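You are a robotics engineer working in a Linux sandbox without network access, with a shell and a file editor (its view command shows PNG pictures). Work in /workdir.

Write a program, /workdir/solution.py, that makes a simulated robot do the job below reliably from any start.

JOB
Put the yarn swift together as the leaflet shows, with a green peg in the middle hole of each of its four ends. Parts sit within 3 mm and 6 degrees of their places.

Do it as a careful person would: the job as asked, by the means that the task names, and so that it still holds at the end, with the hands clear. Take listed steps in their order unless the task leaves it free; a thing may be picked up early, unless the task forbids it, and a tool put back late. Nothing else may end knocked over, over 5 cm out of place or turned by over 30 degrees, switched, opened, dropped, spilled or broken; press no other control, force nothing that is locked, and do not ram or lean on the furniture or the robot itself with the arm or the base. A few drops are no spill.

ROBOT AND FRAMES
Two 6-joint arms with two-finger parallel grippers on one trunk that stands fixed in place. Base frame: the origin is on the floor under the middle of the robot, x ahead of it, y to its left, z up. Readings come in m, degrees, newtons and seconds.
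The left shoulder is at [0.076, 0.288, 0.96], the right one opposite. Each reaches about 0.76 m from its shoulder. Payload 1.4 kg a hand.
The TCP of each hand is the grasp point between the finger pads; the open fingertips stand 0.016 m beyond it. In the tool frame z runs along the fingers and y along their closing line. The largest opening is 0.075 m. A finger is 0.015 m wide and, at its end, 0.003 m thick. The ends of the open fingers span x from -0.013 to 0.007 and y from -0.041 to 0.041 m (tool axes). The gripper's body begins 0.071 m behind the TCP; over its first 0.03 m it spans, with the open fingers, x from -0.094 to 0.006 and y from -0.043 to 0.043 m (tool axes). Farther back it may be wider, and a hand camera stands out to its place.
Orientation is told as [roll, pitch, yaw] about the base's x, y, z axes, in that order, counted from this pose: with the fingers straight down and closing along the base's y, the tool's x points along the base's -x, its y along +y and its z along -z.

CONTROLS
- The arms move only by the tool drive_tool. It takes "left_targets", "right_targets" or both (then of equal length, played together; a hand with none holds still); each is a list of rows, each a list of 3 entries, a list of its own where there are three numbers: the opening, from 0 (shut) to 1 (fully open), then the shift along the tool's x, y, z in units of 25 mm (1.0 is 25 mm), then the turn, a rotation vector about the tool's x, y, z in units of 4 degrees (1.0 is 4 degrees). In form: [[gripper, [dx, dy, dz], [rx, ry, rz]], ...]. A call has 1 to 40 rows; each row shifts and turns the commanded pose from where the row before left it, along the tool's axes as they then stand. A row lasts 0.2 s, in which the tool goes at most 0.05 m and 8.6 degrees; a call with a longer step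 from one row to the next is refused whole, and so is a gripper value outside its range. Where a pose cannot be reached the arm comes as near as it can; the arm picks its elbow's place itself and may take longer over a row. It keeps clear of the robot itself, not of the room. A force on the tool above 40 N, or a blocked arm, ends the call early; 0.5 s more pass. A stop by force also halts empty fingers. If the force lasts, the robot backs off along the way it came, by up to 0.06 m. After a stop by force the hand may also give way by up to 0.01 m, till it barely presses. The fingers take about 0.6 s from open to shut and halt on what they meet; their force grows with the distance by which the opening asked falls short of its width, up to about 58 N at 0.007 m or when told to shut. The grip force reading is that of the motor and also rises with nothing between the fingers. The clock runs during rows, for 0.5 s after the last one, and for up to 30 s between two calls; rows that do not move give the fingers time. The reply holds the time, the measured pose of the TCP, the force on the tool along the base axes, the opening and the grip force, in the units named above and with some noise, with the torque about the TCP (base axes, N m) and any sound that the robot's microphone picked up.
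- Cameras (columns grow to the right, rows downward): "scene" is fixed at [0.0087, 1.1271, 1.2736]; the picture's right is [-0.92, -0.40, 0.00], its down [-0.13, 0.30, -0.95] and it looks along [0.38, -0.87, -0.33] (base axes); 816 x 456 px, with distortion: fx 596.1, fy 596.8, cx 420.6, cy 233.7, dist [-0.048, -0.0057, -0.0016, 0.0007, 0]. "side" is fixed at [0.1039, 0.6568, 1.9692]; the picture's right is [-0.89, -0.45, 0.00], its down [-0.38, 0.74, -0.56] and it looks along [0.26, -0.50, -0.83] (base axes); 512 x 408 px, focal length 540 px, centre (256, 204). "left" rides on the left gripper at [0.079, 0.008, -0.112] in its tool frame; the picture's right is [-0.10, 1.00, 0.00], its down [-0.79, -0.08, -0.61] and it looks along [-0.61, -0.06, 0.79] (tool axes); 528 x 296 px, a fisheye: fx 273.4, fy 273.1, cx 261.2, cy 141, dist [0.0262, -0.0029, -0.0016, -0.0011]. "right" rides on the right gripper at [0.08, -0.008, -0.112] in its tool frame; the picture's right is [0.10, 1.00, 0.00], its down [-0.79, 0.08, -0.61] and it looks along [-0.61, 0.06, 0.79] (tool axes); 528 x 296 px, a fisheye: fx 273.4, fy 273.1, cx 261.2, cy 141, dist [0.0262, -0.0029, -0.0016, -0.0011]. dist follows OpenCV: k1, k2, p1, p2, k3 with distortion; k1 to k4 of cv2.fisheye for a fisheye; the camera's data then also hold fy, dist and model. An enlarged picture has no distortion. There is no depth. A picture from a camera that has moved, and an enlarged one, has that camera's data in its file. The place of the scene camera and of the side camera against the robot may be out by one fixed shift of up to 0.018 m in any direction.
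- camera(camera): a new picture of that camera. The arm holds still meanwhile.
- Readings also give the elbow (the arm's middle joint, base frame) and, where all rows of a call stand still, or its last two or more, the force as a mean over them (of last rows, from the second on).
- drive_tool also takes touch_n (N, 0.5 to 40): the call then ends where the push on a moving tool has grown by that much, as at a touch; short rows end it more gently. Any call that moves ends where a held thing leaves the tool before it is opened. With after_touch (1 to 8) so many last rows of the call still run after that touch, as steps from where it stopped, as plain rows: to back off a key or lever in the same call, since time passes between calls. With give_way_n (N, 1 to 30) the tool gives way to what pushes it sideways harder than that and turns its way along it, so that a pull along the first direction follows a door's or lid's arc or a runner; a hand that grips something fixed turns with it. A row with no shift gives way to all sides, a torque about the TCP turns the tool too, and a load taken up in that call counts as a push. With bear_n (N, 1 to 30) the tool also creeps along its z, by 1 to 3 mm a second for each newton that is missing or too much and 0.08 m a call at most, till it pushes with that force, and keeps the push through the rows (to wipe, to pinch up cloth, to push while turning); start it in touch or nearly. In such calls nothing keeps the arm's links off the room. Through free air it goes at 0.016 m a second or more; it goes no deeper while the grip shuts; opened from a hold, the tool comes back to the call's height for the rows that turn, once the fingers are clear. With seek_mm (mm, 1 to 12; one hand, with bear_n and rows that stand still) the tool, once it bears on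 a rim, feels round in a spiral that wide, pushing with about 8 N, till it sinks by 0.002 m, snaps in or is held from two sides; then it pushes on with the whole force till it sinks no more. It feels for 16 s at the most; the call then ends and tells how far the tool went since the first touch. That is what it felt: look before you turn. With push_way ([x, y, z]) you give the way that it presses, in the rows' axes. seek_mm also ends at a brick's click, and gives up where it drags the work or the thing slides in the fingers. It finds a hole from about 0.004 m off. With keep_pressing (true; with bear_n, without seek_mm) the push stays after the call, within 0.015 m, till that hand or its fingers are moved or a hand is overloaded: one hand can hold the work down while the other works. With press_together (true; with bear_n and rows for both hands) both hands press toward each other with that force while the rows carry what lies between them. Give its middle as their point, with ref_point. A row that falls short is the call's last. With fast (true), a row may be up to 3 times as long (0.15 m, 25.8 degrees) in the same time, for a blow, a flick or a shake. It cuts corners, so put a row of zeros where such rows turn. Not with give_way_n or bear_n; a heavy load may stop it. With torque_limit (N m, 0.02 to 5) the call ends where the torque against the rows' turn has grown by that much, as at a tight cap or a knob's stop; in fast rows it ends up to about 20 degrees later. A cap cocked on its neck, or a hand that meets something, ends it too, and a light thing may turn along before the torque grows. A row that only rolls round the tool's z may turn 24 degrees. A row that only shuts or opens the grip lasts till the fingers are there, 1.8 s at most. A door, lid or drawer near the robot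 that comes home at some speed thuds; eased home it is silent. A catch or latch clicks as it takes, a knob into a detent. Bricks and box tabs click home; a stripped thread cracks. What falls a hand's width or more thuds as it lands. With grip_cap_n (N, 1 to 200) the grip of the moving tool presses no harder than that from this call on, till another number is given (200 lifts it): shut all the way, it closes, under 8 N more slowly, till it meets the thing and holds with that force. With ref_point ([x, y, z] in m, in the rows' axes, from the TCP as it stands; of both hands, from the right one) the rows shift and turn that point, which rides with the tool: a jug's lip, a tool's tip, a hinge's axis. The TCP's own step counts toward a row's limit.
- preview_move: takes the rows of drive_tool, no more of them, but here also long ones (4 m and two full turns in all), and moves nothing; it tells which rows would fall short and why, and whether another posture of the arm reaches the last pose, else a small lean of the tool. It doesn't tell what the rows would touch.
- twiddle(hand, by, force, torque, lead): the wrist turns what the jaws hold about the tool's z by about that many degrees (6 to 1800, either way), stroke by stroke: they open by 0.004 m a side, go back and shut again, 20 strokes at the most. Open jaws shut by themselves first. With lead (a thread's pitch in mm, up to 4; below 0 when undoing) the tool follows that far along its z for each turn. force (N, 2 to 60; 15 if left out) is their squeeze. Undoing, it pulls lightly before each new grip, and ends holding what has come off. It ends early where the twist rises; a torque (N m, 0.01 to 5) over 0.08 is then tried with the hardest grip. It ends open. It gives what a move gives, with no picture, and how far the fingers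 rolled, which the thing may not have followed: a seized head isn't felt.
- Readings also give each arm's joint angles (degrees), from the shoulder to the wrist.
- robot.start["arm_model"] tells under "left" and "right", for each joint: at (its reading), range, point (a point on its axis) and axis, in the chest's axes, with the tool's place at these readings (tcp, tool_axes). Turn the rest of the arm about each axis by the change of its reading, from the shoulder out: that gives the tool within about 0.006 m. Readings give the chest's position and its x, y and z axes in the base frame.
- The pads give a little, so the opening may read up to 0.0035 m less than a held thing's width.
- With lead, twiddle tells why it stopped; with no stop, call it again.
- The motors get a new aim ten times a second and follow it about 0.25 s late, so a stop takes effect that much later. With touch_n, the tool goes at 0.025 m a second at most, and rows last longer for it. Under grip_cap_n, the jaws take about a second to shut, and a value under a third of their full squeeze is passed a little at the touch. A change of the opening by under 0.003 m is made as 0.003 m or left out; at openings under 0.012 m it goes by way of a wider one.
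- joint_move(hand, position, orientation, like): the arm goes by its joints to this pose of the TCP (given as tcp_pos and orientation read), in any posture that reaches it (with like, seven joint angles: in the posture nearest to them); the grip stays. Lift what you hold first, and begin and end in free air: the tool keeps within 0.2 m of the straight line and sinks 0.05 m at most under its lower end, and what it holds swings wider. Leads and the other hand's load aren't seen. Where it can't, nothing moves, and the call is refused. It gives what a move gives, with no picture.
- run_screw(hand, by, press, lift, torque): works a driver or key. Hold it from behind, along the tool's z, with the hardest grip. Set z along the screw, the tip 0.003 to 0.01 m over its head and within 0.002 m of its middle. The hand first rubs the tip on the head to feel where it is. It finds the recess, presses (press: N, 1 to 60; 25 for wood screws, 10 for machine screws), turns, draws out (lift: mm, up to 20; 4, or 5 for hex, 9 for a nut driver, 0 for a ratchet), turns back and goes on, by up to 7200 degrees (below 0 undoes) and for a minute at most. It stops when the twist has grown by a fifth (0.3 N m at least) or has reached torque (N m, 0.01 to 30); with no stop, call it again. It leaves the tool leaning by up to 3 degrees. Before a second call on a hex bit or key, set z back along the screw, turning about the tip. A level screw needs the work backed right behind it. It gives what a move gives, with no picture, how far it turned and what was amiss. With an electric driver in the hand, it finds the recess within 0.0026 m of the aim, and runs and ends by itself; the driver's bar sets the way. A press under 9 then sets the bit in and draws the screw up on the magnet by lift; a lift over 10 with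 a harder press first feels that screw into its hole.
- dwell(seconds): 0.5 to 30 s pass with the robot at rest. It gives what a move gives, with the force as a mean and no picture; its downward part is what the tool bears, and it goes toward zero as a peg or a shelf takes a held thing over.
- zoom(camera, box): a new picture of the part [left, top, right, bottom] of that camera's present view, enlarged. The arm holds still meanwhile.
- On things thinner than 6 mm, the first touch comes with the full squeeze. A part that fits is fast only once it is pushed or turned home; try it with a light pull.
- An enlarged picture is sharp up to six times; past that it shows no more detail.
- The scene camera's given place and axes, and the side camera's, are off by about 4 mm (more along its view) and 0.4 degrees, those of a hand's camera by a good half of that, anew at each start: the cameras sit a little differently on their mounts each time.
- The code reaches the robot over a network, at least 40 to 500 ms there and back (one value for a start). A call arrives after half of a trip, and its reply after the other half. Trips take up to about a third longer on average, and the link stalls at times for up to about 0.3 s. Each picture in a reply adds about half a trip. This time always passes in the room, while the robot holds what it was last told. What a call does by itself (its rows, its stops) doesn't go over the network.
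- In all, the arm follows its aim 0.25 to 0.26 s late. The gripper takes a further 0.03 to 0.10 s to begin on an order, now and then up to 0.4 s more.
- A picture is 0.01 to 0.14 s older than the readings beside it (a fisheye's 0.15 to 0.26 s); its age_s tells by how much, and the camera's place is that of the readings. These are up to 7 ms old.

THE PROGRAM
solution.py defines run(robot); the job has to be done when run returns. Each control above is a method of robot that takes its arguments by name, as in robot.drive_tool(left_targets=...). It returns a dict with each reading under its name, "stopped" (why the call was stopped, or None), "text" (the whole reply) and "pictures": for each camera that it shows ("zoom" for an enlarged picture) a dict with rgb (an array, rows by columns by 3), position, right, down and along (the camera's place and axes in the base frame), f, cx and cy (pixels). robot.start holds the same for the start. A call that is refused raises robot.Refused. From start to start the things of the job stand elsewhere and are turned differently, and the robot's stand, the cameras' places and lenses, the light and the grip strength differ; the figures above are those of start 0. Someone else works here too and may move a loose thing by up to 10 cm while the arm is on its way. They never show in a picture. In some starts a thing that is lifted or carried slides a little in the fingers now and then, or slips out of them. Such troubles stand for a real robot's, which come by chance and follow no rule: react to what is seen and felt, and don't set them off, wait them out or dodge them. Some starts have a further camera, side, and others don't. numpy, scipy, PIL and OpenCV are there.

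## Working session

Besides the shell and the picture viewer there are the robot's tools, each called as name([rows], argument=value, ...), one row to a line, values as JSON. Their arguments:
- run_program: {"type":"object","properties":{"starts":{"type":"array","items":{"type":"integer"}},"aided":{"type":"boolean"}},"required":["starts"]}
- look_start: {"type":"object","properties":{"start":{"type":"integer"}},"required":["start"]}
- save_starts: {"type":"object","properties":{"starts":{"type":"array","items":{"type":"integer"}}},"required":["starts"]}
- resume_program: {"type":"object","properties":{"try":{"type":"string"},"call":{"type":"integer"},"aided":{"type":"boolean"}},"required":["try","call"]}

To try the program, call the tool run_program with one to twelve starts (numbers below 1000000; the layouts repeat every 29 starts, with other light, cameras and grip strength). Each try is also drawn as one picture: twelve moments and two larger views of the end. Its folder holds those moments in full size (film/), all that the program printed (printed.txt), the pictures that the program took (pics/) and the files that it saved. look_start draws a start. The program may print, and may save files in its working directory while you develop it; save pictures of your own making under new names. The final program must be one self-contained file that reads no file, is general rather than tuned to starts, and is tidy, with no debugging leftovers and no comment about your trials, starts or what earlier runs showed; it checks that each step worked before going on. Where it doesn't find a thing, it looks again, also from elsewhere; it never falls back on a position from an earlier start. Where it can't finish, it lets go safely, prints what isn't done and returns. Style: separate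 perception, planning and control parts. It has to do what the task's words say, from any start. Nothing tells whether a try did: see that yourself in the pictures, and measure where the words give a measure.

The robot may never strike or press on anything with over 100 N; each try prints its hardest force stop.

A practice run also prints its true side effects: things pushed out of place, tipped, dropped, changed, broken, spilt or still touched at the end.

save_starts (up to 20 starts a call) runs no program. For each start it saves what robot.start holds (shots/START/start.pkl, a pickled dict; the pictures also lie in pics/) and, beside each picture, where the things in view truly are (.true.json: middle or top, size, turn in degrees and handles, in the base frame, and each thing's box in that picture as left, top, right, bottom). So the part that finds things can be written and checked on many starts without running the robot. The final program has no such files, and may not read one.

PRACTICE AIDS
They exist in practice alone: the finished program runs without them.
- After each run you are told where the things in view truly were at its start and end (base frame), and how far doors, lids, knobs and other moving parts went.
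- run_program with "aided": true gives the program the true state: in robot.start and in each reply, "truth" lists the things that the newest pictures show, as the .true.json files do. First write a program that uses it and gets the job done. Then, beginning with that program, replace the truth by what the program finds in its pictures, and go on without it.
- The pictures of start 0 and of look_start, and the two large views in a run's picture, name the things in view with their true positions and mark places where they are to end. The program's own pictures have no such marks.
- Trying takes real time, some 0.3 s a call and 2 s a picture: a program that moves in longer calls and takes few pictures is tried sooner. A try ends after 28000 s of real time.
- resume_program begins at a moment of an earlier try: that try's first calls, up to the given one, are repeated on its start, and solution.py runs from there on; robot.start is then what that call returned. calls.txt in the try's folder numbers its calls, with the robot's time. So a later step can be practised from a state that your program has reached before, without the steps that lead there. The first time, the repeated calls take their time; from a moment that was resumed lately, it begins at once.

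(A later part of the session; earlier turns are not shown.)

```bash
cd /workdir; cat src/b_perception.py
```

```text
# ======================================================================================
# Perception
# ======================================================================================

GRIPPER_GREY = 0.25     # the fingers' brightness where the table's is 1
MAP_STEP = 0.002
MAP_X, MAP_Y = np.arange(0.15, 0.95, MAP_STEP), np.arange(-0.75, 0.75, MAP_STEP)


def ramp(values, zero, one):
    return np.clip((values - zero) / (one - zero), 0, 1)


def likeness(rgb, colour):
    """How much each white-balanced pixel looks like the colour class, from 0 to 1."""
    logs = np.log(np.maximum(rgb, 0) + 0.01)
    red, blue, light = logs[..., 0] - logs[..., 1], logs[..., 2] - logs[..., 1], rgb[..., 1]
    if colour == WOOD:
        return ramp(blue, -0.1, -0.25) * ramp(red, -0.1, 0.03) * ramp(red + 0.35 * blue, 0.2, 0.12) \
            * ramp(light, 0.2, 0.35)
    if colour == DARK:
        return ramp(red, 0.05, 0.18) * ramp(red + 0.35 * blue, 0.04, 0.11) * ramp(light, 0.8, 0.55)
    if colour == GREEN:
        return ramp(red, -0.15, -0.35) * ramp(blue, -0.03, -0.15)
    if colour == SLATE:
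        return ramp(blue - red, -0.2, -0.05) * ramp(red, -0.35, -0.2) * ramp(light, 0.8, 0.6)
    grey = ramp(np.hypot(red, blue), 0.22, 0.12)
    return grey * ramp(light, 0.25, 0.5) if colour == WHITE else grey * ramp(light, 1.0, 0.5)


def likenesses(rgb, colours):
    """The likeness of each column of pixels to its own colour class."""
    like = np.zeros(rgb.shape[:2])
    for colour in set(colours):
        like[:, colours == colour] = likeness(rgb[:, colours == colour], colour)
    return like


def whiteness(rgb):
    """Like the white class, but only where it is well lit."""
    return likeness(rgb, WHITE) * ramp(rgb[..., 1], 0.55, 0.9)


def camera_pose(shot):
    axes = np.array([shot["right"], shot["down"], shot["along"]]).T
    left, _, right = np.linalg.svd(axes)
    return rigid(left @ right, shot["position"])


class Picture:
    """An enlarged, distortion-free picture of a hand camera, placed in the room."""

    def __init__(self, shot, mount, tool, doubt, opening, gains=None):
        self.tool, self.pose, self.doubt = tool, tool @ mount, doubt
        self.focal, self.centre = shot["f"], np.array([shot["cx"], shot["cy"]]) - 0.5
        raw = cv2.GaussianBlur(shot["rgb"].astype(np.float32), (0, 0), 0.6)
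        self.size = np.array(raw.shape[1::-1])
        gripper = np.zeros(raw.shape[:2], np.uint8)
        for hull in gripper_hulls(opening):
            outline = np.clip(self.project(carry(tool, hull))[0], -1e5, 1e5)
            cv2.fillConvexPoly(gripper, cv2.convexHull(outline.round().astype(np.int32)), 1)
        self.gains = self._white_balance(raw, gripper) if gains is None else gains
        self.rgb = raw * self.gains
        margin = 2 * int(0.012 * self.focal) + 1
        self.clear = 1.0 - cv2.dilate(gripper, np.ones((margin, margin), np.uint8)).astype(np.float32)

    @staticmethod
    def _white_balance(raw, gripper):
        """Gains that make the grey fingers neutral and the brightest wide grey surface 1."""
        fingers = raw[cv2.erode(gripper, np.ones((25, 25), np.uint8)) > 0]
        fingers = fingers[fingers[:, 1] <= np.percentile(fingers[:, 1], 70)]
        gains = GRIPPER_GREY / np.median(fingers, axis=0)
        seen = (raw * gains)[(gripper == 0) & (whiteness(raw * gains) > 0.5)]
        if len(seen) > 0.1 * gripper.size:
            gains = gains / np.percentile(seen[:, 1], 70)
        return gains.astype(np.float32)

    @property
    def eye(self):
        return self.pose[:3, 3]

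    def moved(self, motion):
        other = copy.copy(self)
        other.tool, other.pose = motion @ self.tool, motion @ self.pose
        return other

    def project(self, points):
        """Pixels and depths of points of the room."""
        local = (points - self.eye) @ self.pose[:3, :3]
        depth = local[..., 2]
        return local[..., :2] / np.maximum(depth, 0.005)[..., None] * self.focal + self.centre, depth

    def remoteness(self, point):
        """How far a point seems to shift over the table for each radian that the camera errs."""
        sight = self.eye - point
        return sight @ sight / max(sight[2], 0.001)

    def sample(self, image, pixels):
        pixels = pixels.astype(np.float32)
        return cv2.remap(image, pixels[..., 0], pixels[..., 1], cv2.INTER_LINEAR)

    def shows(self, points, border=2.0):
        pixels, depth = self.project(points)
        inside = (depth > 0.02) & np.all((pixels > border) & (pixels < self.size - 1 - border), axis=-1)
        return inside & (self.sample(self.clear, pixels[None])[0] > 0.99)

    def from_above(self, image, height):
        """The image laid on the level plane at this height, and where the plane is in view."""
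        x, y = np.meshgrid(MAP_X, MAP_Y, indexing="ij")
        pixels, depth = self.project(np.stack([x, y, np.full_like(x, height)], axis=-1))
        seen = (self.sample(self.clear, pixels) > 0.99) & (depth > 0.02)
        return self.sample(image.astype(np.float32), pixels), seen.astype(np.float32)


@dataclass
class Item:
    """A part at a pose; spread tells how far it may be from there."""
    shape: Shape
    pose: np.ndarray
    spread: np.ndarray = field(default_factory=lambda: spread(5, 3, 2, 4))
    held: bool = False
    support: float = 0.0    # the share of its outline that the picture bears out
    merit: float = 0.0      # edge points borne out around its middle, less those that are not
    seen: int = 0           # outline points in view
    information: np.ndarray = None    # how tightly the picture fixes it, in its own axes
    remoteness: float = 0.0           # of the view that it was seen in

    @property
    def place(self):
        return self.pose[:3, 3]

    @property
    def found(self):
        return self.seen >= 25 and self.support >= 0.55

    def moved(self, motion):
        return replace(self, pose=motion @ self.pose)


def visible_edges(picture, item, scene):
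    """The item's edge samples that the picture should show, with a flag for outline edges."""
    eye = carry(inverse(item.pose), picture.eye)
    edges = item.shape.outline(eye)
    sight = unit(eye - edges["point"])
    one, other = (edges["face"] * sight).sum(axis=1), (edges["other_face"] * sight).sum(axis=1)
    outline = (one * other < 0) & ~edges["hole"]
    keep = np.where(edges["hole"], one > 0.15, outline | (np.minimum(one, other) > 0.3))
    keep &= picture.shows(carry(item.pose, edges["point"]))
    edges, outline = edges[keep], outline[keep]
    lifted = edges["point"] + 0.0002 * (edges["face"] + edges["other_face"])
    lifted[edges["hole"]] += 0.002 * edges["face"][edges["hole"]]
    keep = np.ones(len(edges), bool)
    for body in scene:
        local = inverse(body.pose)
        keep &= ~body.shape.hides(carry(local @ item.pose, lifted), carry(local, picture.eye))
    return edges[keep], outline[keep]


def edge_frames(picture, pose, edges):
    """Each edge sample's pixel, its direction there, and the outward direction across it."""
    points, rotation = carry(pose, edges["point"]), pose[:3, :3]
    pixels = picture.project(points)[0]
    along = unit(picture.project(points + 1e-4 * edges["tangent"] @ rotation.T)[0] - pixels)
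    outward = np.where(edges["hole"][:, None], edges["other_face"], edges["face"] + edges["other_face"])
    lean = picture.project(points + 1e-4 * outward @ rotation.T)[0] - pixels
    across = along[:, ::-1] * (1, -1)
    return pixels, along, across * np.where((across * lean).sum(axis=1) < 0, -1, 1)[:, None]


def slide(picture, items, scene, reach=0.024):
    """The motion over the table that brings the items to where their outlines show best."""
    samples = []
    for item in items:
        edges, outline = visible_edges(picture, item, scene)
        edges = edges[(outline | edges["hole"]) & (edges["colour"] == item.shape.colour)]
        samples.append((edges, carry(item.pose, edges["point"]), edge_frames(picture, item.pose, edges)[2]))
    edges, points, across = (np.concatenate(part) for part in zip(*samples))
    if len(edges) < 10:
        return np.eye(4)
    edges, points, across = (part[::1 + len(part) // 120] for part in (edges, points, across))
    steps = np.arange(-reach, reach + 0.001, 0.002)
    shifts = np.array(list(itertools.product(steps, steps, [0.0])))
    best = (-1.0, None)
    for yaw in np.arange(-6, 6.1, 1.5) if items[0].shape.boxes else [0.0]:
        turned = swayed(items[0].place, np.radians([0, 0, 0, 0, 0, yaw]))
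        pixels = picture.project(carry(turned, points) + shifts[:, None])[0]
        inner, outer = (picture.sample(picture.rgb, pixels + way * across) for way in (-2.5, 2.5))
        lighter = inner.mean(axis=2) - outer.mean(axis=2)
        contrast = np.linalg.norm(inner - outer, axis=2) / (0.15 + np.minimum(inner, outer).mean(axis=2))
        kind = np.where(edges["hole"], lighter > 0, 1.3 - likenesses(outer, edges["colour"]))
        score = np.sqrt(np.minimum(contrast, 0.4)) * kind * likenesses(inner, edges["colour"])
        score = (score * picture.sample(picture.clear, pixels)).mean(axis=1)
        score *= 1 - 0.15 * np.linalg.norm(shifts, axis=1) / reach - 0.01 * abs(yaw)
        if score.max() > best[0]:
            best = score.max(), shift(*shifts[score.argmax()]) @ turned
    return best[1]


@dataclass
class Match:
    """Edge samples of a part, each with the picture's edge that was found for it."""
    edges: np.ndarray
    outline: np.ndarray     # whether the sample is on the part's outline
    targets: np.ndarray     # pixels
    across: np.ndarray
    valid: np.ndarray
    likeness: np.ndarray    # of the pixels on the part's side
    contrast: np.ndarray


def match_edges(picture, pose, edges, outline, reach):
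    """For each edge sample, the best fitting image edge within reach pixels across it."""
    pixels, along, across = edge_frames(picture, pose, edges)
    steps = np.arange(-reach - 2, reach + 2.01, 0.5)
    track = pixels[:, None] + steps[:, None] * across[:, None]
    colours = sum(picture.sample(picture.rgb, track + side * along[:, None]) for side in (-1, 0, 1)) / 3
    clear = picture.sample(picture.clear, track) > 0.99
    like = likenesses(colours.swapaxes(0, 1), edges["colour"]).T
    slope = np.linalg.norm(colours[:, 2:] - colours[:, :-2], axis=2)[:, 2:-2]
    light = colours.mean(axis=2)
    inner, outer = like[:, :-8], like[:, 8:]
    darker = light[:, :-8] - light[:, 8:]
    kind = np.where(outline[:, None], 1.15 - outer, 0.3)
    kind = np.where(edges["hole"][:, None], darker > 0, kind) * (inner + 0.05)
    here = slope[:, 1:-1]
    contrast = here / (0.15 + np.minimum(light[:, :-8], light[:, 8:]))
    peak = (here >= slope[:, :-2]) & (here >= slope[:, 2:]) & (contrast > 0.035) & clear[:, 4:-4]
    score = peak * np.sqrt(contrast) * kind * np.exp(-(steps[4:-4] / reach)**2)
    best, rows = score.argmax(axis=1), np.arange(len(edges))
    before, at, after = (slope[rows, best + k] for k in range(3))
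    offset = steps[best + 4] + 0.25 * (before - after) / np.minimum(before - 2 * at + after, -1e-9)
    valid = (score[rows, best] > 0) & (abs(offset) < reach + 1)
    targets = pixels + np.where(valid, offset, 0)[:, None] * across
    return Match(edges, outline, targets, across, valid, inner[rows, best], contrast[rows, best])


def edge_equations(picture, points, match):
    """Pixel misses, and how they change as each point moves through the room."""
    (pixels, depth), targets, across = picture.project(points), match.targets, match.across
    slant = (pixels - picture.centre) / picture.focal
    gradient = np.c_[across, -(across * slant).sum(axis=1)] * (picture.focal / depth)[:, None]
    return ((pixels - targets) * across).sum(axis=1), gradient @ picture.pose[:3, :3].T


def lever(pose, points, gradient):
    return np.c_[gradient @ pose[:3, :3], np.cross(points - pose[:3, 3], gradient) @ pose[:3, :3]]


def fit(picture, items, others=()):
    """Moves the camera and the items, each within its doubt, until their edges match.

    Others only hide things. Returns the corrected picture and the moved items.
    """
    prior = block_diag(np.linalg.inv(picture.doubt), *[np.diag(item.spread**-2) for item in items])
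    state = np.zeros(len(prior))

    def placed():
        sway = swayed(picture.tool[:3, 3], state[:6])
        return picture.moved(sway), [
            replace(item, pose=(sway if item.held else np.eye(4)) @ item.pose @ twist(own), support=0.0, seen=0)
            for item, own in zip(items, state[6:].reshape(-1, 6))]

    widest = np.array([np.clip(1.6 * item.spread[0], 0.004, 0.02) * picture.focal
                       / np.linalg.norm(item.place - picture.eye) for item in items]).clip(3, 40)
    for radii in np.round(np.vstack([widest, np.geomspace(widest, 2, 6), np.full(len(items), 2)])):
        view, current = placed()
        matches = {}
        for k, item in enumerate(current):
            edges, outline = visible_edges(view, item, current + list(others))
            if len(edges):
                matches[k] = match_edges(view, item.pose, edges, outline, radii[k])
        for _ in range(3):
            normal, pull = prior.copy(), -prior @ state
            for k, match in matches.items():
                points = carry(current[k].pose, match.edges["point"])
                miss, gradient = edge_equations(view, points, match)
                rows = np.c_[lever(shift(*view.tool[:3, 3]), points, gradient) * (0 if items[k].held else -1),
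                             lever(current[k].pose, points, gradient)]
                scale = max(0.5, radii[k] / 4)
                weight = match.valid / (1 + (miss / scale)**2)**1.5 / (4 * scale**2)
                weight[points[:, 2] < TABLE + 0.002] *= 0.25    # shadows blur the edges on the table
                columns = np.r_[:6, 6 * k + 6:6 * k + 12]
                normal[np.ix_(columns, columns)] += (rows.T * weight) @ rows
                pull[columns] -= rows.T @ (weight * miss)
            state = state + np.linalg.solve(normal, pull)
            view, current = placed()
    view.doubt = np.linalg.inv(normal)[:6, :6]
    for k, match in matches.items():
        own = slice(6 * k + 6, 6 * k + 12)
        current[k].information = normal[own, own]
        judge(view, current[k], match)
    return view, current


def judge(picture, item, match):
    """Notes how well the picture bears the item out, by its weaker kind of edges."""
    edges = match.edges
    near = match.valid & (abs(edge_equations(picture, carry(item.pose, edges["point"]), match)[0]) < 1.2)
    coloured = match.likeness > 0.25
    good = near & (coloured | (match.contrast > 0.12) | (edges["colour"] == STEEL))
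    telling = match.outline | edges["hole"]
    lengthwise = abs(edges["tangent"][:, np.subtract(*item.shape.bounds()).argmin()]) > 0.9999
    shares = [good[group].mean() for group in (telling & lengthwise, telling & ~lengthwise) if group.sum() >= 8]
    item.support = min(shares, default=0.0) * ramp((good & coloured).sum() / max(good.sum(), 1), 0.05, 0.3)
    item.seen = int(telling.sum())
    item.remoteness = picture.remoteness(item.place)
    middle = abs(edges["point"][:, 0]) < 0.021
    item.merit = (good & middle).sum() - 2.0 * (telling & middle & ~good).sum()


def peaks(score, threshold, gap, count):
    """Map cells of the best scores, at least gap apart."""
    score, found = score.copy(), []
    while len(found) < count and score.max() > threshold:
        i, j = np.unravel_index(score.argmax(), score.shape)
        found.append((i, j))
        cv2.circle(score, (int(j), int(i)), int(gap / MAP_STEP), -1.0, -1)
    return found


def spot_slabs(picture, like, length, width, height, count=4):
    """Level poses at which a rectangle of this likeness and size may lie, best first."""
    like, seen = picture.from_above(like, height)
    evidence = cv2.resize((2 * like - 1) * seen, None, fx=0.5, fy=0.5, interpolation=cv2.INTER_AREA)
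    rows, columns = evidence.shape
    side = int(np.hypot(rows, columns)) + 1
    inner = [int(size / MAP_STEP / 4) * 2 + 1 for size in (length, width)]
    outer = [inner[0] + 10, inner[1] + 6]
    best, best_yaw = np.full(evidence.shape, -1, np.float32), np.zeros(evidence.shape)
    for yaw in range(-90, 90, 3):
        warp = cv2.getRotationMatrix2D((columns / 2, rows / 2), -yaw, 1)
        warp[:, 2] += (side / 2 - columns / 2, side / 2 - rows / 2)
        turned = cv2.warpAffine(evidence, warp, (side, side))
        core, whole = (cv2.boxFilter(turned, -1, tuple(size[::-1]), normalize=False) for size in (inner, outer))
        ring = np.prod(outer) - np.prod(inner)
        score = 0.6 * core / np.prod(inner) - 0.4 * (whole - core) / ring
        score = cv2.warpAffine(score, warp, (columns, rows), flags=cv2.INTER_LINEAR | cv2.WARP_INVERSE_MAP)
        best_yaw[score > best], best = yaw, np.maximum(score, best)
    best = cv2.resize(best, None, fx=2, fy=2, interpolation=cv2.INTER_CUBIC)
    return [level(MAP_X[i], MAP_Y[j], height, best_yaw[i // 2, j // 2])
            for i, j in peaks(best, 0.35, max(0.03, width), count)]


def spot_discs(picture, height, count=4):
    """Level poses at which a white ring with a dark hole may lie, best first."""
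    light, seen = picture.from_above(np.log(picture.rgb[..., 1] + 0.05), height)
    white = picture.from_above(whiteness(picture.rgb), height)[0]
    radius = np.hypot(*np.mgrid[-18:19, -18:19]) * MAP_STEP

    def mean(image, near, far):
        kernel = ((radius >= near) & (radius <= far)).astype(np.float32)
        return cv2.filter2D(image, -1, kernel / kernel.sum())

    face = mean(light, 0.009, 0.019)
    blotchy = np.sqrt(np.maximum(mean(light**2, 0.009, 0.019) - face**2, 0))
    score = np.minimum(face - mean(light, 0, 0.003), 0.5) + np.minimum(face - mean(light, 0.027, 0.034), 0.3)
    score = (score - 3 * blotchy) * (mean(white * seen, 0.009, 0.019) > 0.8) * seen
    return [level(MAP_X[i], MAP_Y[j], height) for i, j in peaks(score, 0.12, 0.03, count)]


def spot_pegs(picture, height, count=6):
    """Poses at which a peg may stand with its shoulder at this height, best first."""
    green = likeness(picture.rgb, GREEN)

    def layer(z):
        like, seen = picture.from_above(green, height + z)
        return cv2.blur((2 * like - 1) * seen, (5, 5))

    body = np.mean([layer(z) for z in np.linspace(0.005, PEG_LENGTH - 0.005, 6)], axis=0)
    ends = np.mean([layer(z) for z in (-0.022, -0.014, PEG_LENGTH + 0.014)], axis=0)
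    return [level(MAP_X[i], MAP_Y[j], height) for i, j in peaks(0.7 * body - 0.3 * ends, 0.55, 0.04, count)]


def spot(picture, shape):
    """Guesses at where things of this shape are in the picture."""
    if shape is BOARD:
        like = np.max([likeness(picture.rgb, colour) for colour in (SLATE, WOOD, DARK, GREEN)], axis=0)
        return [Item(shape, pose, spread(30, 3, 0.6, 8))
                for pose in spot_slabs(picture, like, *BOARD_SIZE[:2], TABLE + BOARD_SIZE[2], count=3)]
    if shape is DISC:
        return [Item(shape, raised(pose, -DISC_HEIGHT / 2), spread(3, 4, 4, 0.01))
                for pose in spot_discs(picture, TABLE + 0.016)]
    if shape is SEATED_PEG:
        return [Item(shape, pose, spread(4, 2, 1, 0.01)) for pose in spot_pegs(picture, TABLE + SOCKET_TOP)]
    length = 2 * shape.bounds()[1][0]
    return [Item(shape, raised(pose, -0.005), spread(6, 8, (0.5, 2), 6))
            for pose in spot_slabs(picture, likeness(picture.rgb, shape.colour), length, BAR_WIDTH, TABLE + 0.022)]


PEGS = ("first peg", "second peg", "third peg", "fourth peg")
BOARDS = ("one board", "other board")
FEET, ARMS = ("base", "cross foot"), ("lower arm", "upper arm")
STAND = (*FEET, "disc")
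SHAPES = {**dict.fromkeys(BOARDS, BOARD), "base": BASE, "cross foot": FOOT, "lower arm": LOWER_ARM,
          "upper arm": UPPER_ARM_BAR, **dict.fromkeys(PEGS, SEATED_PEG), "disc": DISC}
TWINS = {BASE: FOOT, FOOT: BASE, LOWER_ARM: UPPER_ARM_BAR, UPPER_ARM_BAR: LOWER_ARM}


class Scene:
    """Where the things were last seen."""

    def __init__(self):
        self.things = {}
        self.built = {}     # the parts of the swift so far, each with its place on the base
        self.swift = None   # the base's pose, as all the parts on its pin tell it
        self.spin = 0.0     # how far the arms have turned on the pin

    def besides(self, *names):
        return [item for name, item in self.things.items() if name not in names]

    def boards(self):
        return [self.things[name] for name in BOARDS if name in self.things]

    def place_of(self, name):
        return self.swift @ turn("z", 0.0 if name in STAND else self.spin) @ self.built[name]

    def expected(self, name):
        """The thing as remembered; set exactly level if it seems to rest as it should."""
        item = self.things[name]
        if item.held:
            return item
        x, y, z = item.place
        on_board = any(board.shape.distance(carry(inverse(board.pose), [(x, y, TABLE + 0.003)]))[0] < 0
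                       for board in self.boards())
        if item.shape is DISC:
            rest, lean = TABLE + on_board * BOARD_SIZE[2] + DISC_HEIGHT / 2, 0.3
        elif item.shape.boxes:
            rest, lean = TABLE + on_board * RAIL_TOP + BAR_HEIGHT / 2, 0.1
        else:
            rest, lean = TABLE + SOCKET_TOP, 1.2
        yaw = 3 if item.shape.boxes else 0.01
        if name in self.built:
            return Item(item.shape, self.place_of(name), spread(3, 0.4, lean, yaw))
        if lean_of(item.pose) < 2.5 and abs(z - rest) < 0.005:
            return Item(item.shape, level(x, y, rest, yaw_of(item.pose)), spread(5, 0.4, lean, yaw))
        return Item(item.shape, item.pose, spread(5, 3, (1, 2) if item.shape.boxes else 3, yaw))

    def update(self, items):
        """Remembers the items; hidden parts of the swift follow those that were seen."""
        self.things.update(items)
        on_pin = {name: items[name] for name in self.built if name in items and name not in PEGS}
        if not on_pin:
            return

        def turned(names):
            turns = [wrap(yaw_of(on_pin[name].pose) - yaw_of(self.place_of(name)), 180)
                     for name in names if name in on_pin]
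            return np.mean(turns) if turns else 0.0

        weights = [item.pose[:2, :2] @ np.linalg.inv(np.linalg.inv(item.information)[:2, :2]) @ item.pose[:2, :2].T
                   for item in on_pin.values()]
        centre = np.linalg.solve(sum(weights), sum(w @ item.place[:2] for w, item in zip(weights, on_pin.values())))
        self.swift = level(*centre, self.swift[2, 3], yaw_of(self.swift) + turned(FEET))
        self.spin += turned(ARMS)
        for name in set(self.built) - set(items):
            self.things[name] = replace(self.things[name], pose=self.place_of(name))


class Sighting:
    """What one picture shows: the items found in it, and its camera as corrected by them."""

    def __init__(self, picture, scene):
        self.picture, self.scene, self.items = picture, scene, {}

    def _cover(self, names):
        things = {**self.scene.things, **self.items}
        return [item for name, item in things.items() if name not in names and item.shape is not BOARD]

    def _accept(self, picture, items):
        motion = picture.pose @ inverse(self.picture.pose)
        self.items = {**{name: item.moved(motion) for name, item in self.items.items()}, **items}
        self.picture = picture

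    def in_view(self, item):
        return self.picture.shows(carry(item.pose, item.shape.edges["point"])).mean()

    def confirm(self, guesses):
        """Fits the guesses together and keeps those that the picture bears out."""
        guesses = {name: item for name, item in guesses.items() if self.in_view(item) > 0.1}
        swift = [name for name in self.scene.built if name in guesses]
        loose = [[name] for name, item in guesses.items()
                 if name not in swift and not item.held and item.shape is not BOARD]
        guesses.update({name: self._better_hold(name, item) for name, item in guesses.items() if item.held})
        for group in [swift] * bool(swift) + loose:
            others = self._cover(guesses) + [item for name, item in guesses.items() if name not in group]
            guesses.update(zip(group, self._better_start([guesses[name] for name in group], others)))
        while guesses:
            picture, items = fit(self.picture, list(guesses.values()), self._cover(guesses))
            found = {name: item for name, item in zip(guesses, items) if item.found}
            if len(found) == len(guesses):
                return self._accept(picture, found)
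            guesses = {name: guesses[name] for name in found}

    def _better_start(self, guesses, others):
        """The guesses as they are, or shifted over the table together if that fits better."""
        motion = slide(self.picture, guesses, guesses + others)
        slid = [guess.moved(motion) for guess in guesses]
        distance, angle = apart(guesses[0].pose, slid[0].pose)
        if distance < 0.003 and angle < 1:
            return guesses

        def borne_out(start):
            items = fit(self.picture, start, others)[1]
            return sum(item.support * item.seen for item in items) / (10 + sum(item.seen for item in items))

        return max(guesses, slid, key=borne_out)

    def _better_hold(self, name, guess):
        """The guess at a held part, allowing for it to have pivoted or slid between the fingers."""
        tool, others = self.picture.tool, self._cover([name])
        starts = [guess.moved(shift(z=-sink) @ tool @ turn("y", pivot) @ inverse(tool))
                  for pivot in (0, 4, -4, 8, -8, 13, -13, 19, -19, 26, -26) for sink in (0.0, 0.006, 0.012)]
        best = guess
        for start in starts:
            best = max(best, fit(self.picture, [start], others)[1][0], key=lambda item: item.support * item.found)
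            if best.support > 0.78:
                break
        return replace(guess, pose=best.pose)

    def is_twin(self, name, item):
        """Whether the middle of this bar looks more like that of its look-alike."""
        if item.shape not in TWINS:
            return False
        twin = Item(TWINS[item.shape], item.pose, spread(1, 1, 0.3, 0.3))
        own = replace(twin, shape=item.shape)
        merits = [fit(self.picture, [guess], self._cover([name]))[1][0].merit for guess in (own, twin)]
        return merits[1] >= merits[0]

    def discover(self, name):
        """Searches the whole picture for a thing; returns whether it is there."""
        shape, trials = SHAPES[name], []
        taken = [item for other, item in {**self.scene.things, **self.items}.items()
                 if other != name and item.shape.colour == shape.colour]
        for guess in spot(self.picture, shape):
            gap = 0.15 if shape is BOARD else 0.025
            if all(np.linalg.norm(guess.place[:2] - other.place[:2]) > gap for other in taken):
                trial = copy.copy(self)
                trial.confirm({name: guess})
                item = trial.items.get(name)
                if trial.picture is not self.picture and trial.in_view(item) > 0.7 \
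                        and trial.picture.shows(item.place[None])[0] and not trial.is_twin(name, item):
                    trials.append(trial)
        if trials:
            best = max(trials, key=lambda trial: trial.items[name].support)
            self.picture, self.items = best.picture, best.items
        return bool(trials)
```

```bash
cd /workdir; cat src/a_geometry.py
```

```text
"""Builds the yarn swift: base, cross foot, bearing disc, two arms, four pegs.

Every part is located by fitting its edge model to a hand camera's picture. The part in
the hand and the place where it belongs are measured in the same picture, so the arm's own
errors drop out. Lengths are in metres, angles in degrees unless a name says otherwise.
"""
import copy
import itertools
from dataclasses import dataclass, field, replace

import cv2
import numpy as np
from scipy.linalg import block_diag
from scipy.spatial.transform import Rotation

# ======================================================================================
# Geometry
# ======================================================================================

UP = np.array([0.0, 0.0, 1.0])
FINGERS_DOWN = np.diag([-1.0, 1.0, -1.0])


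def rigid(rotation=np.eye(3), position=(0.0, 0.0, 0.0)):
    pose = np.eye(4)
    pose[:3, :3], pose[:3, 3] = rotation, position
    return pose


def inverse(pose):
    return np.linalg.inv(pose)


def carry(pose, points):
    """The points, given in the pose's frame, in the frame that the pose is given in."""
    return np.asarray(points, float) @ pose[:3, :3].T + pose[:3, 3]


def shift(x=0.0, y=0.0, z=0.0):
    return rigid(position=(x, y, z))


def turn(axis, degrees):
    vector = np.zeros(3)
    vector["xyz".index(axis)] = np.radians(degrees)
    return rigid(cv2.Rodrigues(vector)[0])


def twist(vector):
    """The pose made of a shift (first three entries) and a rotation vector in radians."""
    return rigid(cv2.Rodrigues(np.asarray(vector[3:], float))[0], vector[:3])


def untwist(pose):
    return np.r_[pose[:3, 3], Rotation.from_matrix(pose[:3, :3]).as_rotvec()]


def swayed(pivot, vector):
    """The motion that shifts the pivot and turns about it, along the room's axes."""
    return shift(*pivot) @ twist(vector) @ shift(*-pivot)


def sway_between(first, second):
    return np.r_[second[:3, 3] - first[:3, 3], untwist(second @ inverse(first))[3:]]


def level(x, y, z, yaw=0.0):
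    return shift(x, y, z) @ turn("z", yaw)


def raised(pose, height):
    return shift(z=height) @ pose


def pointing(tilt):
    """A tool frame whose fingers lean from straight down toward +x by tilt."""
    return turn("y", -tilt) @ rigid(FINGERS_DOWN)


def yaw_of(pose):
    return np.degrees(np.arctan2(pose[1, 0], pose[0, 0]))


def lean_of(pose):
    """The angle between the pose's z axis and the vertical, either way up."""
    return np.degrees(np.arccos(min(1.0, abs(pose[2, 2]))))


def wrap(angle, period=360.0):
    return (angle + period / 2) % period - period / 2


def unit(vectors):
    vectors = np.asarray(vectors, float)
    return vectors / (np.linalg.norm(vectors, axis=-1, keepdims=True) + 1e-12)


def apart(first, second):
    """Distance and angle between two poses."""
    step = untwist(inverse(first) @ second)
    return np.linalg.norm(step[:3]), np.degrees(np.linalg.norm(step[3:]))


def spread(xy, z, lean, yaw):
    """Standard deviations of a pose, from millimetres and degrees."""
    return np.r_[np.array([xy, xy, z]) / 1000, np.radians(np.r_[np.ones(2) * lean, yaw])]


def aligned(pose, axis):
    """The pose turned the shortest way about its origin so that its z lies along axis."""
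    cross = np.cross(pose[:3, 2], axis)
    angle = np.arctan2(np.linalg.norm(cross), pose[:3, 2] @ axis)
    return rigid(cv2.Rodrigues(unit(cross) * angle)[0] @ pose[:3, :3], pose[:3, 3])


# ======================================================================================
# The robot
# ======================================================================================

ARM_ROOT = {"left": np.array([0.06, 0.3, 0.96]), "right": np.array([0.06, -0.3, 0.96])}
SHOULDER_OUT, UPPER_ARM, FOREARM, WRIST_DROP = 0.02, 0.264, (0.245, 0.06), 0.074
TCP_FROM_WRIST = np.array([-0.044, 0.0, -0.1662])
JOINT_RANGE = np.array([[-140, 140], [-88, 118], [16, 175], [-88, 88], [-88, 88], [-118, 118]])
JOINT_STIFFNESS = np.array([160, 160, 160, 30, 30, 30])     # newton metres a radian
FULL_OPENING = 0.075


def forward(side, joints):
    """The tool pose at these joint angles: swing, shoulder, elbow, pitch, roll, twist."""
    swing, shoulder, elbow, pitch, roll, spin = joints
    return (level(*ARM_ROOT[side], swing) @ shift(SHOULDER_OUT) @ turn("y", shoulder)
            @ shift(z=UPPER_ARM) @ turn("y", elbow - 90) @ shift(FOREARM[0], 0, FOREARM[1])
            @ turn("y", pitch - 90) @ shift(z=-WRIST_DROP) @ turn("x", roll) @ turn("z", spin)
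            @ rigid(FINGERS_DOWN, TCP_FROM_WRIST))


def joints_of(side, poses):
    """Joint angles for one or many tool poses, and how far each is from a stretched arm."""
    hand = poses[..., :3, :3] @ FINGERS_DOWN
    wrist = poses[..., :3, 3] - hand @ TCP_FROM_WRIST - ARM_ROOT[side]
    swing = np.arctan2(wrist[..., 1], wrist[..., 0])
    c, s = np.cos(swing), np.sin(swing)
    outward = c[..., None] * hand[..., 0, :] + s[..., None] * hand[..., 1, :]
    across = c[..., None] * hand[..., 1, :] - s[..., None] * hand[..., 0, :]
    slope = np.arctan2(outward[..., 2], hand[..., 2, 2])
    roll = np.arcsin(np.clip(-across[..., 2], -1, 1))
    spin = np.arctan2(across[..., 0], across[..., 1])
    out = np.hypot(wrist[..., 0], wrist[..., 1]) - SHOULDER_OUT + WRIST_DROP * np.sin(slope)
    up = wrist[..., 2] + WRIST_DROP * np.cos(slope)
    span, forearm = np.hypot(out, up), np.hypot(*FOREARM)
    bend = np.arccos(np.clip((span**2 - UPPER_ARM**2 - forearm**2) / (2 * UPPER_ARM * forearm), -1, 1))
    shoulder = np.arctan2(out, up) - np.arctan2(forearm * np.sin(bend), UPPER_ARM + forearm * np.cos(bend))
    elbow = bend + np.arctan2(FOREARM[1], FOREARM[0])
    joints = np.stack([swing, shoulder, elbow, np.pi + slope - shoulder - elbow, roll, spin], axis=-1)
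    return np.degrees(joints), UPPER_ARM + forearm - span


class ArmModel:
    """An arm's kinematics and its errors, as far as its camera has revealed them.

    The errors are six lasting joint offsets, six that come and go with the posture (degrees),
    and a shift of the tool (millimetres).
    """
    LASTING, PASSING, SHIFT = [1.5, 2.0, 2.0, 4.0, 3.0, 3.0], 0.45, 3.0
    TIP_DOUBT = 0.006       # the readings are much truer in position than in orientation

    def __init__(self, side):
        self.side, self.errors, self.last_joints = side, np.zeros(15), np.zeros(6)
        self.covariance = np.diag(np.r_[self.LASTING, [self.PASSING] * 6, [self.SHIFT] * 3]**2)
        slope = self._sensitivity(shift(*ARM_ROOT[side] + (0.38, 0, -0.1)) @ pointing(10))[:3]
        gain = self.covariance @ slope.T @ np.linalg.inv(slope @ self.covariance @ slope.T
                                                         + self.TIP_DOUBT**2 * np.eye(3))
        self.covariance -= gain @ slope @ self.covariance

    def true_pose(self, read, change=0.0):
        errors = self.errors + change
        joints = joints_of(self.side, read)[0] + errors[:6] + errors[6:12]
        return forward(self.side, joints) @ shift(*errors[12:] / 1000)

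    def read_joints(self, poses):
        joints, slack = joints_of(self.side, np.asarray(poses) @ shift(*-self.errors[12:] / 1000))
        return joints - self.errors[:6] - self.errors[6:12], slack

    def read_pose(self, pose):
        return forward(self.side, self.read_joints(pose)[0])

    def margin(self, poses):
        """The room left at each pose: degrees to a joint's stop, or millimetres of stretch."""
        joints, slack = self.read_joints(poses)
        room = np.minimum(joints - JOINT_RANGE[:, 0], JOINT_RANGE[:, 1] - joints)
        return np.minimum(room.min(axis=-1), 1000 * slack)

    def _sensitivity(self, read):
        pose = self.true_pose(read)
        return np.array([sway_between(pose, self.true_pose(read, 0.01 * step)) / 0.01 for step in np.eye(15)]).T

    def expect(self, read):
        """The tool's likely true pose at a new reading, and the covariance of that."""
        joints = joints_of(self.side, read)[0]
        kept = np.ones(15)
        kept[6:12] = 0.95 * np.exp(-np.linalg.norm(joints - self.last_joints) / 60)
        self.errors, self.last_joints = kept * self.errors, joints
        self.covariance = np.outer(kept, kept) * self.covariance + np.diag((1 - kept**2) * self.PASSING**2)
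        slope = self._sensitivity(read)
        return self.true_pose(read), slope @ self.covariance @ slope.T + np.diag(spread(0.1, 0.1, 0.01, 0.01)**2)

    def learn(self, read, before, seen, after):
        """Takes in where a picture put the tool, with the doubts before and after it."""
        gain = self.covariance @ self._sensitivity(read).T @ np.linalg.inv(before)
        self.covariance -= gain @ (before - after) @ gain.T
        for _ in range(2):
            self.errors += gain @ sway_between(self.true_pose(read), seen)


# A finger's cross-sections along the tool's z: (z, rear x, front x, thickness).
FINGER_SECTIONS = [(0.016, -0.013, 0.005, 0.003), (0.0, -0.022, 0.006, 0.007),
                   (-0.02, -0.036, 0.006, 0.014), (-0.058, -0.08, 0.006, 0.029),
                   (-0.075, -0.094, 0.006, 0.029)]
PALM = ((-0.094, -0.048, -0.2), (0.006, 0.048, -0.064))


def corners(low, high):
    return np.array(list(itertools.product(*zip(low, high))), float)


def gripper_hulls(opening):
    """Convex pieces of the gripper in the tool frame, each as its corner points."""
    hulls = [corners(*PALM)]
    for sign in (-1, 1):
        rings = [[(x, sign * (opening / 2 + y), z) for x in (rear, front) for y in (0, thick)]
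                 for z, rear, front, thick in FINGER_SECTIONS]
        hulls += [np.array(a + b) for a, b in zip(rings, rings[1:])]
    return hulls


def gripper_points(opening):
    """Points on the fingers, and on the palm, wrist and camera, in the tool frame."""
    z, rear, front, thick = np.array(FINGER_SECTIONS[::-1]).T
    fingers = [(x, sign * (opening / 2 + y), height)
               for height in np.arange(0.016, -0.07, -0.006) for sign in (-1, 1)
               for x in np.linspace(np.interp(height, z, rear), np.interp(height, z, front), 5)
               for y in (0, np.interp(height, z, thick))]
    palm = itertools.product(np.linspace(-0.094, 0.006, 7), np.linspace(-0.048, 0.048, 7),
                             np.linspace(-0.27, -0.064, 10))
    camera = itertools.product(np.linspace(0.02, 0.096, 6), (-0.022, 0, 0.022), (-0.128, -0.112, -0.096))
    return np.array(fingers), np.array(list(palm) + list(camera))


# ======================================================================================
# The parts
# ======================================================================================

TABLE = 0.74
BAR_WIDTH, BAR_HEIGHT, NOTCH_WIDTH, NOTCH_BEVEL = 0.034, 0.018, 0.0346, 0.0015
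FOOT_LENGTH, ARM_LENGTH = 0.24, 0.32
BORE_RADIUS, HOLE_RADIUS, HOLE_OFFSETS = 0.0053, 0.005, (0.07, 0.105, 0.14)
PIN_RADIUS, PIN_TOP, PIN_BEVEL = 0.005, 0.051, 0.002
DISC_RADIUS, DISC_HEIGHT, DISC_BEVEL = 0.024, 0.012, 0.001
PEG_RADIUS, PEG_LENGTH, TENON_RADIUS, TENON_LENGTH = 0.008, 0.085, 0.00485, 0.017
BOARD_SIZE, RAIL_TOP, SOCKET_TOP = (0.33, 0.25, 0.006), 0.014, 0.024

WOOD, DARK, GREEN, WHITE, SLATE, STEEL = range(6)
EDGE = np.dtype([("point", float, 3), ("tangent", float, 3), ("face", float, 3),
                 ("other_face", float, 3), ("colour", int), ("hole", bool)])


def edge_samples(points, tangents, face, other_face, colour, hole=False):
    samples = np.zeros(len(points), EDGE)
    for name, value in zip(EDGE.names, (points, tangents, face, other_face, colour, hole)):
        samples[name] = value
    return samples


def straight_edge(start, end, face, other_face, colour, spacing=0.002):
    start, run = np.asarray(start, float), np.subtract(end, start)
    count = max(1, round(np.linalg.norm(run) / spacing))
    shares = (np.arange(count)[:, None] + 0.5) / count
    return edge_samples(start + shares * run, unit(run), face, other_face, colour)


def round_edge(centre, radius, face, other_face, colour, hole=False):
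    """A circle about z; each of its two faces is given as (radial, axial) normal."""
    count = int(np.clip(radius / 0.00025, 20, 72))
    angles = (np.arange(count) + 0.5) * 2 * np.pi / count
    radial = np.c_[np.cos(angles), np.sin(angles), 0 * angles]
    normals = [unit(out * radial + up * UP) for out, up in (face, other_face)]
    return edge_samples(centre + radius * radial, np.cross(UP, radial), *normals, colour, hole)


def hole_rims(x, radius, bottom, top, colour):
    return [round_edge((x, 0, z), radius, (0, way), (-1, 0), colour, hole=True)
            for z, way in ((bottom, -1), (top, 1))]


@dataclass(eq=False)
class Shape:
    """Sharp edges, and the solids (boxes, and cylinders about z) that a part is made of."""
    colour: int
    edges: np.ndarray
    boxes: list = field(default_factory=list)        # (low corner, high corner)
    cylinders: list = field(default_factory=list)    # (radius, bottom, top, colour)

    def bounds(self):
        return self.edges["point"].min(axis=0), self.edges["point"].max(axis=0)

    def outline(self, eye):
        """The edges, with the lines at which the cylinders curve out of sight."""
        pieces, distance = [self.edges], np.hypot(eye[0], eye[1])
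        toward = unit([eye[0], eye[1], 0.0])
        for (radius, bottom, top, colour), sign in itertools.product(self.cylinders, (-1, 1)):
            if distance > radius:
                share = radius / distance
                out = share * toward + sign * np.sqrt(1 - share**2) * np.cross(UP, toward)
                pieces.append(straight_edge(radius * out + bottom * UP, radius * out + top * UP,
                                            unit(out + 0.2 * toward), unit(out - 0.2 * toward),
                                            colour, spacing=0.001))
        return np.concatenate(pieces)

    def distance(self, points):
        """How far each point is from the part; below zero inside it."""
        gaps = [np.maximum(low - points, points - high) for low, high in self.boxes]
        gaps += [np.c_[np.hypot(points[:, 0], points[:, 1]) - radius,
                       np.maximum(bottom - points[:, 2], points[:, 2] - top)]
                 for radius, bottom, top, _ in self.cylinders]
        return np.min([np.linalg.norm(np.maximum(gap, 0), axis=1) + np.minimum(gap.max(axis=1), 0)
                       for gap in gaps], axis=0)

    def hides(self, points, eye):
        """Whether the sight line from each point to the eye passes through the part."""
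        rays = eye - points
        rays[abs(rays) < 1e-9] = 1e-9
        hidden = np.zeros(len(points), bool)
        for low, high in self.boxes:
            a, b = (low - points) / rays, (high - points) / rays
            enter, leave = np.minimum(a, b).max(axis=1), np.maximum(a, b).min(axis=1)
            hidden |= (leave > np.maximum(enter, 0)) & (enter < 1)
        for radius, bottom, top, _ in self.cylinders:
            square = (rays[:, :2]**2).sum(axis=1)
            middle = -(points[:, :2] * rays[:, :2]).sum(axis=1) / square
            half = middle**2 - ((points[:, :2]**2).sum(axis=1) - radius**2) / square
            root = np.sqrt(np.maximum(half, 0))
            a, b = (bottom - points[:, 2]) / rays[:, 2], (top - points[:, 2]) / rays[:, 2]
            enter = np.maximum(middle - root, np.minimum(a, b))
            leave = np.minimum(middle + root, np.maximum(a, b))
            hidden |= (half > 0) & (leave > np.maximum(enter, 0)) & (enter < 1)
        return hidden


def bar_shape(length, colour, notch_up, holes=(), pin=False):
    """A bar along x with a half-lap notch; the origin is the middle of the notch's floor."""
    w, h, n, b = BAR_WIDTH / 2, BAR_HEIGHT / 2, NOTCH_WIDTH / 2, NOTCH_BEVEL
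    way, end = (1 if notch_up else -1), length / 2
    half = [(end, -h), (end, h), (n + b, h), (n, h - b), (n, 0)]
    profile = np.array([(x, 0, way * z) for x, z in half + [(-x, z) for x, z in half[::-1]]])
    runs = np.roll(profile, -1, axis=0) - profile
    normals = way * unit(np.cross((0, 1, 0), runs))
    edges, side = [], np.array([0, w, 0])
    for i, (point, run, normal) in enumerate(zip(profile, runs, normals)):
        edges += [straight_edge(point + s * side, point + run + s * side, normal, (0, s, 0), colour)
                  for s in (-1, 1)]
        if point[2] != 0:
            edges.append(straight_edge(point - side, point + side, normals[i - 1], normal, colour))
    for x in holes:
        edges += hole_rims(x, HOLE_RADIUS, -h, h, colour) + hole_rims(-x, HOLE_RADIUS, -h, h, colour)
    cylinders = []
    if pin:
        cylinders = [(PIN_RADIUS, 0.0, PIN_TOP - PIN_BEVEL, STEEL)]
        edges += [round_edge((0, 0, PIN_TOP - PIN_BEVEL), PIN_RADIUS, (1, 1), (1, 0), STEEL),
                  round_edge((0, 0, PIN_TOP), PIN_RADIUS - PIN_BEVEL, (0, 1), (1, 1), STEEL)]
    else:
        edges += hole_rims(0.0, BORE_RADIUS, *sorted((0.0, -way * h)), colour)
    blocks = [(-end, end, -h, 0), (n + b, end, 0, h), (-end, -n - b, 0, h),
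              (n, n + b, 0, h - b), (-n - b, -n, 0, h - b)]
    boxes = [(np.array([x0, -w, min(way * z0, way * z1)]), np.array([x1, w, max(way * z0, way * z1)]))
             for x0, x1, z0, z1 in blocks]
    return Shape(colour, np.concatenate(edges), boxes, cylinders)


def disc_shape():
    """The bearing disc about z; the origin is its middle."""
    h, b, edges = DISC_HEIGHT / 2, DISC_BEVEL, []
    for way in (-1, 1):
        edges += [round_edge((0, 0, way * h), DISC_RADIUS - b, (0, way), (1, way), WHITE),
                  round_edge((0, 0, way * (h - b)), DISC_RADIUS, (1, way), (1, 0), WHITE),
                  round_edge((0, 0, way * (h - b)), BORE_RADIUS, (0, way), (-1, 0), WHITE, hole=True)]
    return Shape(WHITE, np.concatenate(edges), cylinders=[(DISC_RADIUS, b - h, h - b, WHITE)])


def peg_shape(tenon):
    """A peg along z; the origin is the middle of its shoulder, with the tenon below."""
    b, tip = 0.001, 0.0015
    edges = [round_edge((0, 0, PEG_LENGTH), PEG_RADIUS - b, (0, 1), (1, 1), GREEN),
             round_edge((0, 0, PEG_LENGTH - b), PEG_RADIUS, (1, 1), (1, 0), GREEN),
             round_edge((0, 0, 0), PEG_RADIUS, (0, -1), (1, 0), GREEN)]
    cylinders = [(PEG_RADIUS, 0.0, PEG_LENGTH - b, GREEN)]
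    if tenon:
        edges += [round_edge((0, 0, tip - TENON_LENGTH), TENON_RADIUS, (1, -1), (1, 0), WOOD),
                  round_edge((0, 0, -TENON_LENGTH), TENON_RADIUS - tip, (0, -1), (1, -1), WOOD)]
        cylinders.append((TENON_RADIUS, tip - TENON_LENGTH, 0.0, WOOD))
    return Shape(GREEN, np.concatenate(edges), cylinders=cylinders)


def board_shape():
    """The slate-coloured top of a parts board; the origin is its middle."""
    x, y = BOARD_SIZE[0] / 2, BOARD_SIZE[1] / 2
    ring = np.array([(x, y, 0), (-x, y, 0), (-x, -y, 0), (x, -y, 0)])
    edges = [straight_edge(a, b, UP, unit(0.1 * unit(a + b) - UP), SLATE, spacing=0.005)
             for a, b in zip(ring, np.roll(ring, -1, axis=0))]
    return Shape(SLATE, np.concatenate(edges), [(np.array([-x, -y, -BOARD_SIZE[2]]), np.array([x, y, -0.001]))])


BASE = bar_shape(FOOT_LENGTH, DARK, True, pin=True)
FOOT = bar_shape(FOOT_LENGTH, DARK, False)
LOWER_ARM = bar_shape(ARM_LENGTH, WOOD, True, HOLE_OFFSETS)
UPPER_ARM_BAR = bar_shape(ARM_LENGTH, WOOD, False, HOLE_OFFSETS)
DISC, BOARD = disc_shape(), board_shape()
PEG, SEATED_PEG = peg_shape(tenon=True), peg_shape(tenon=False)
```

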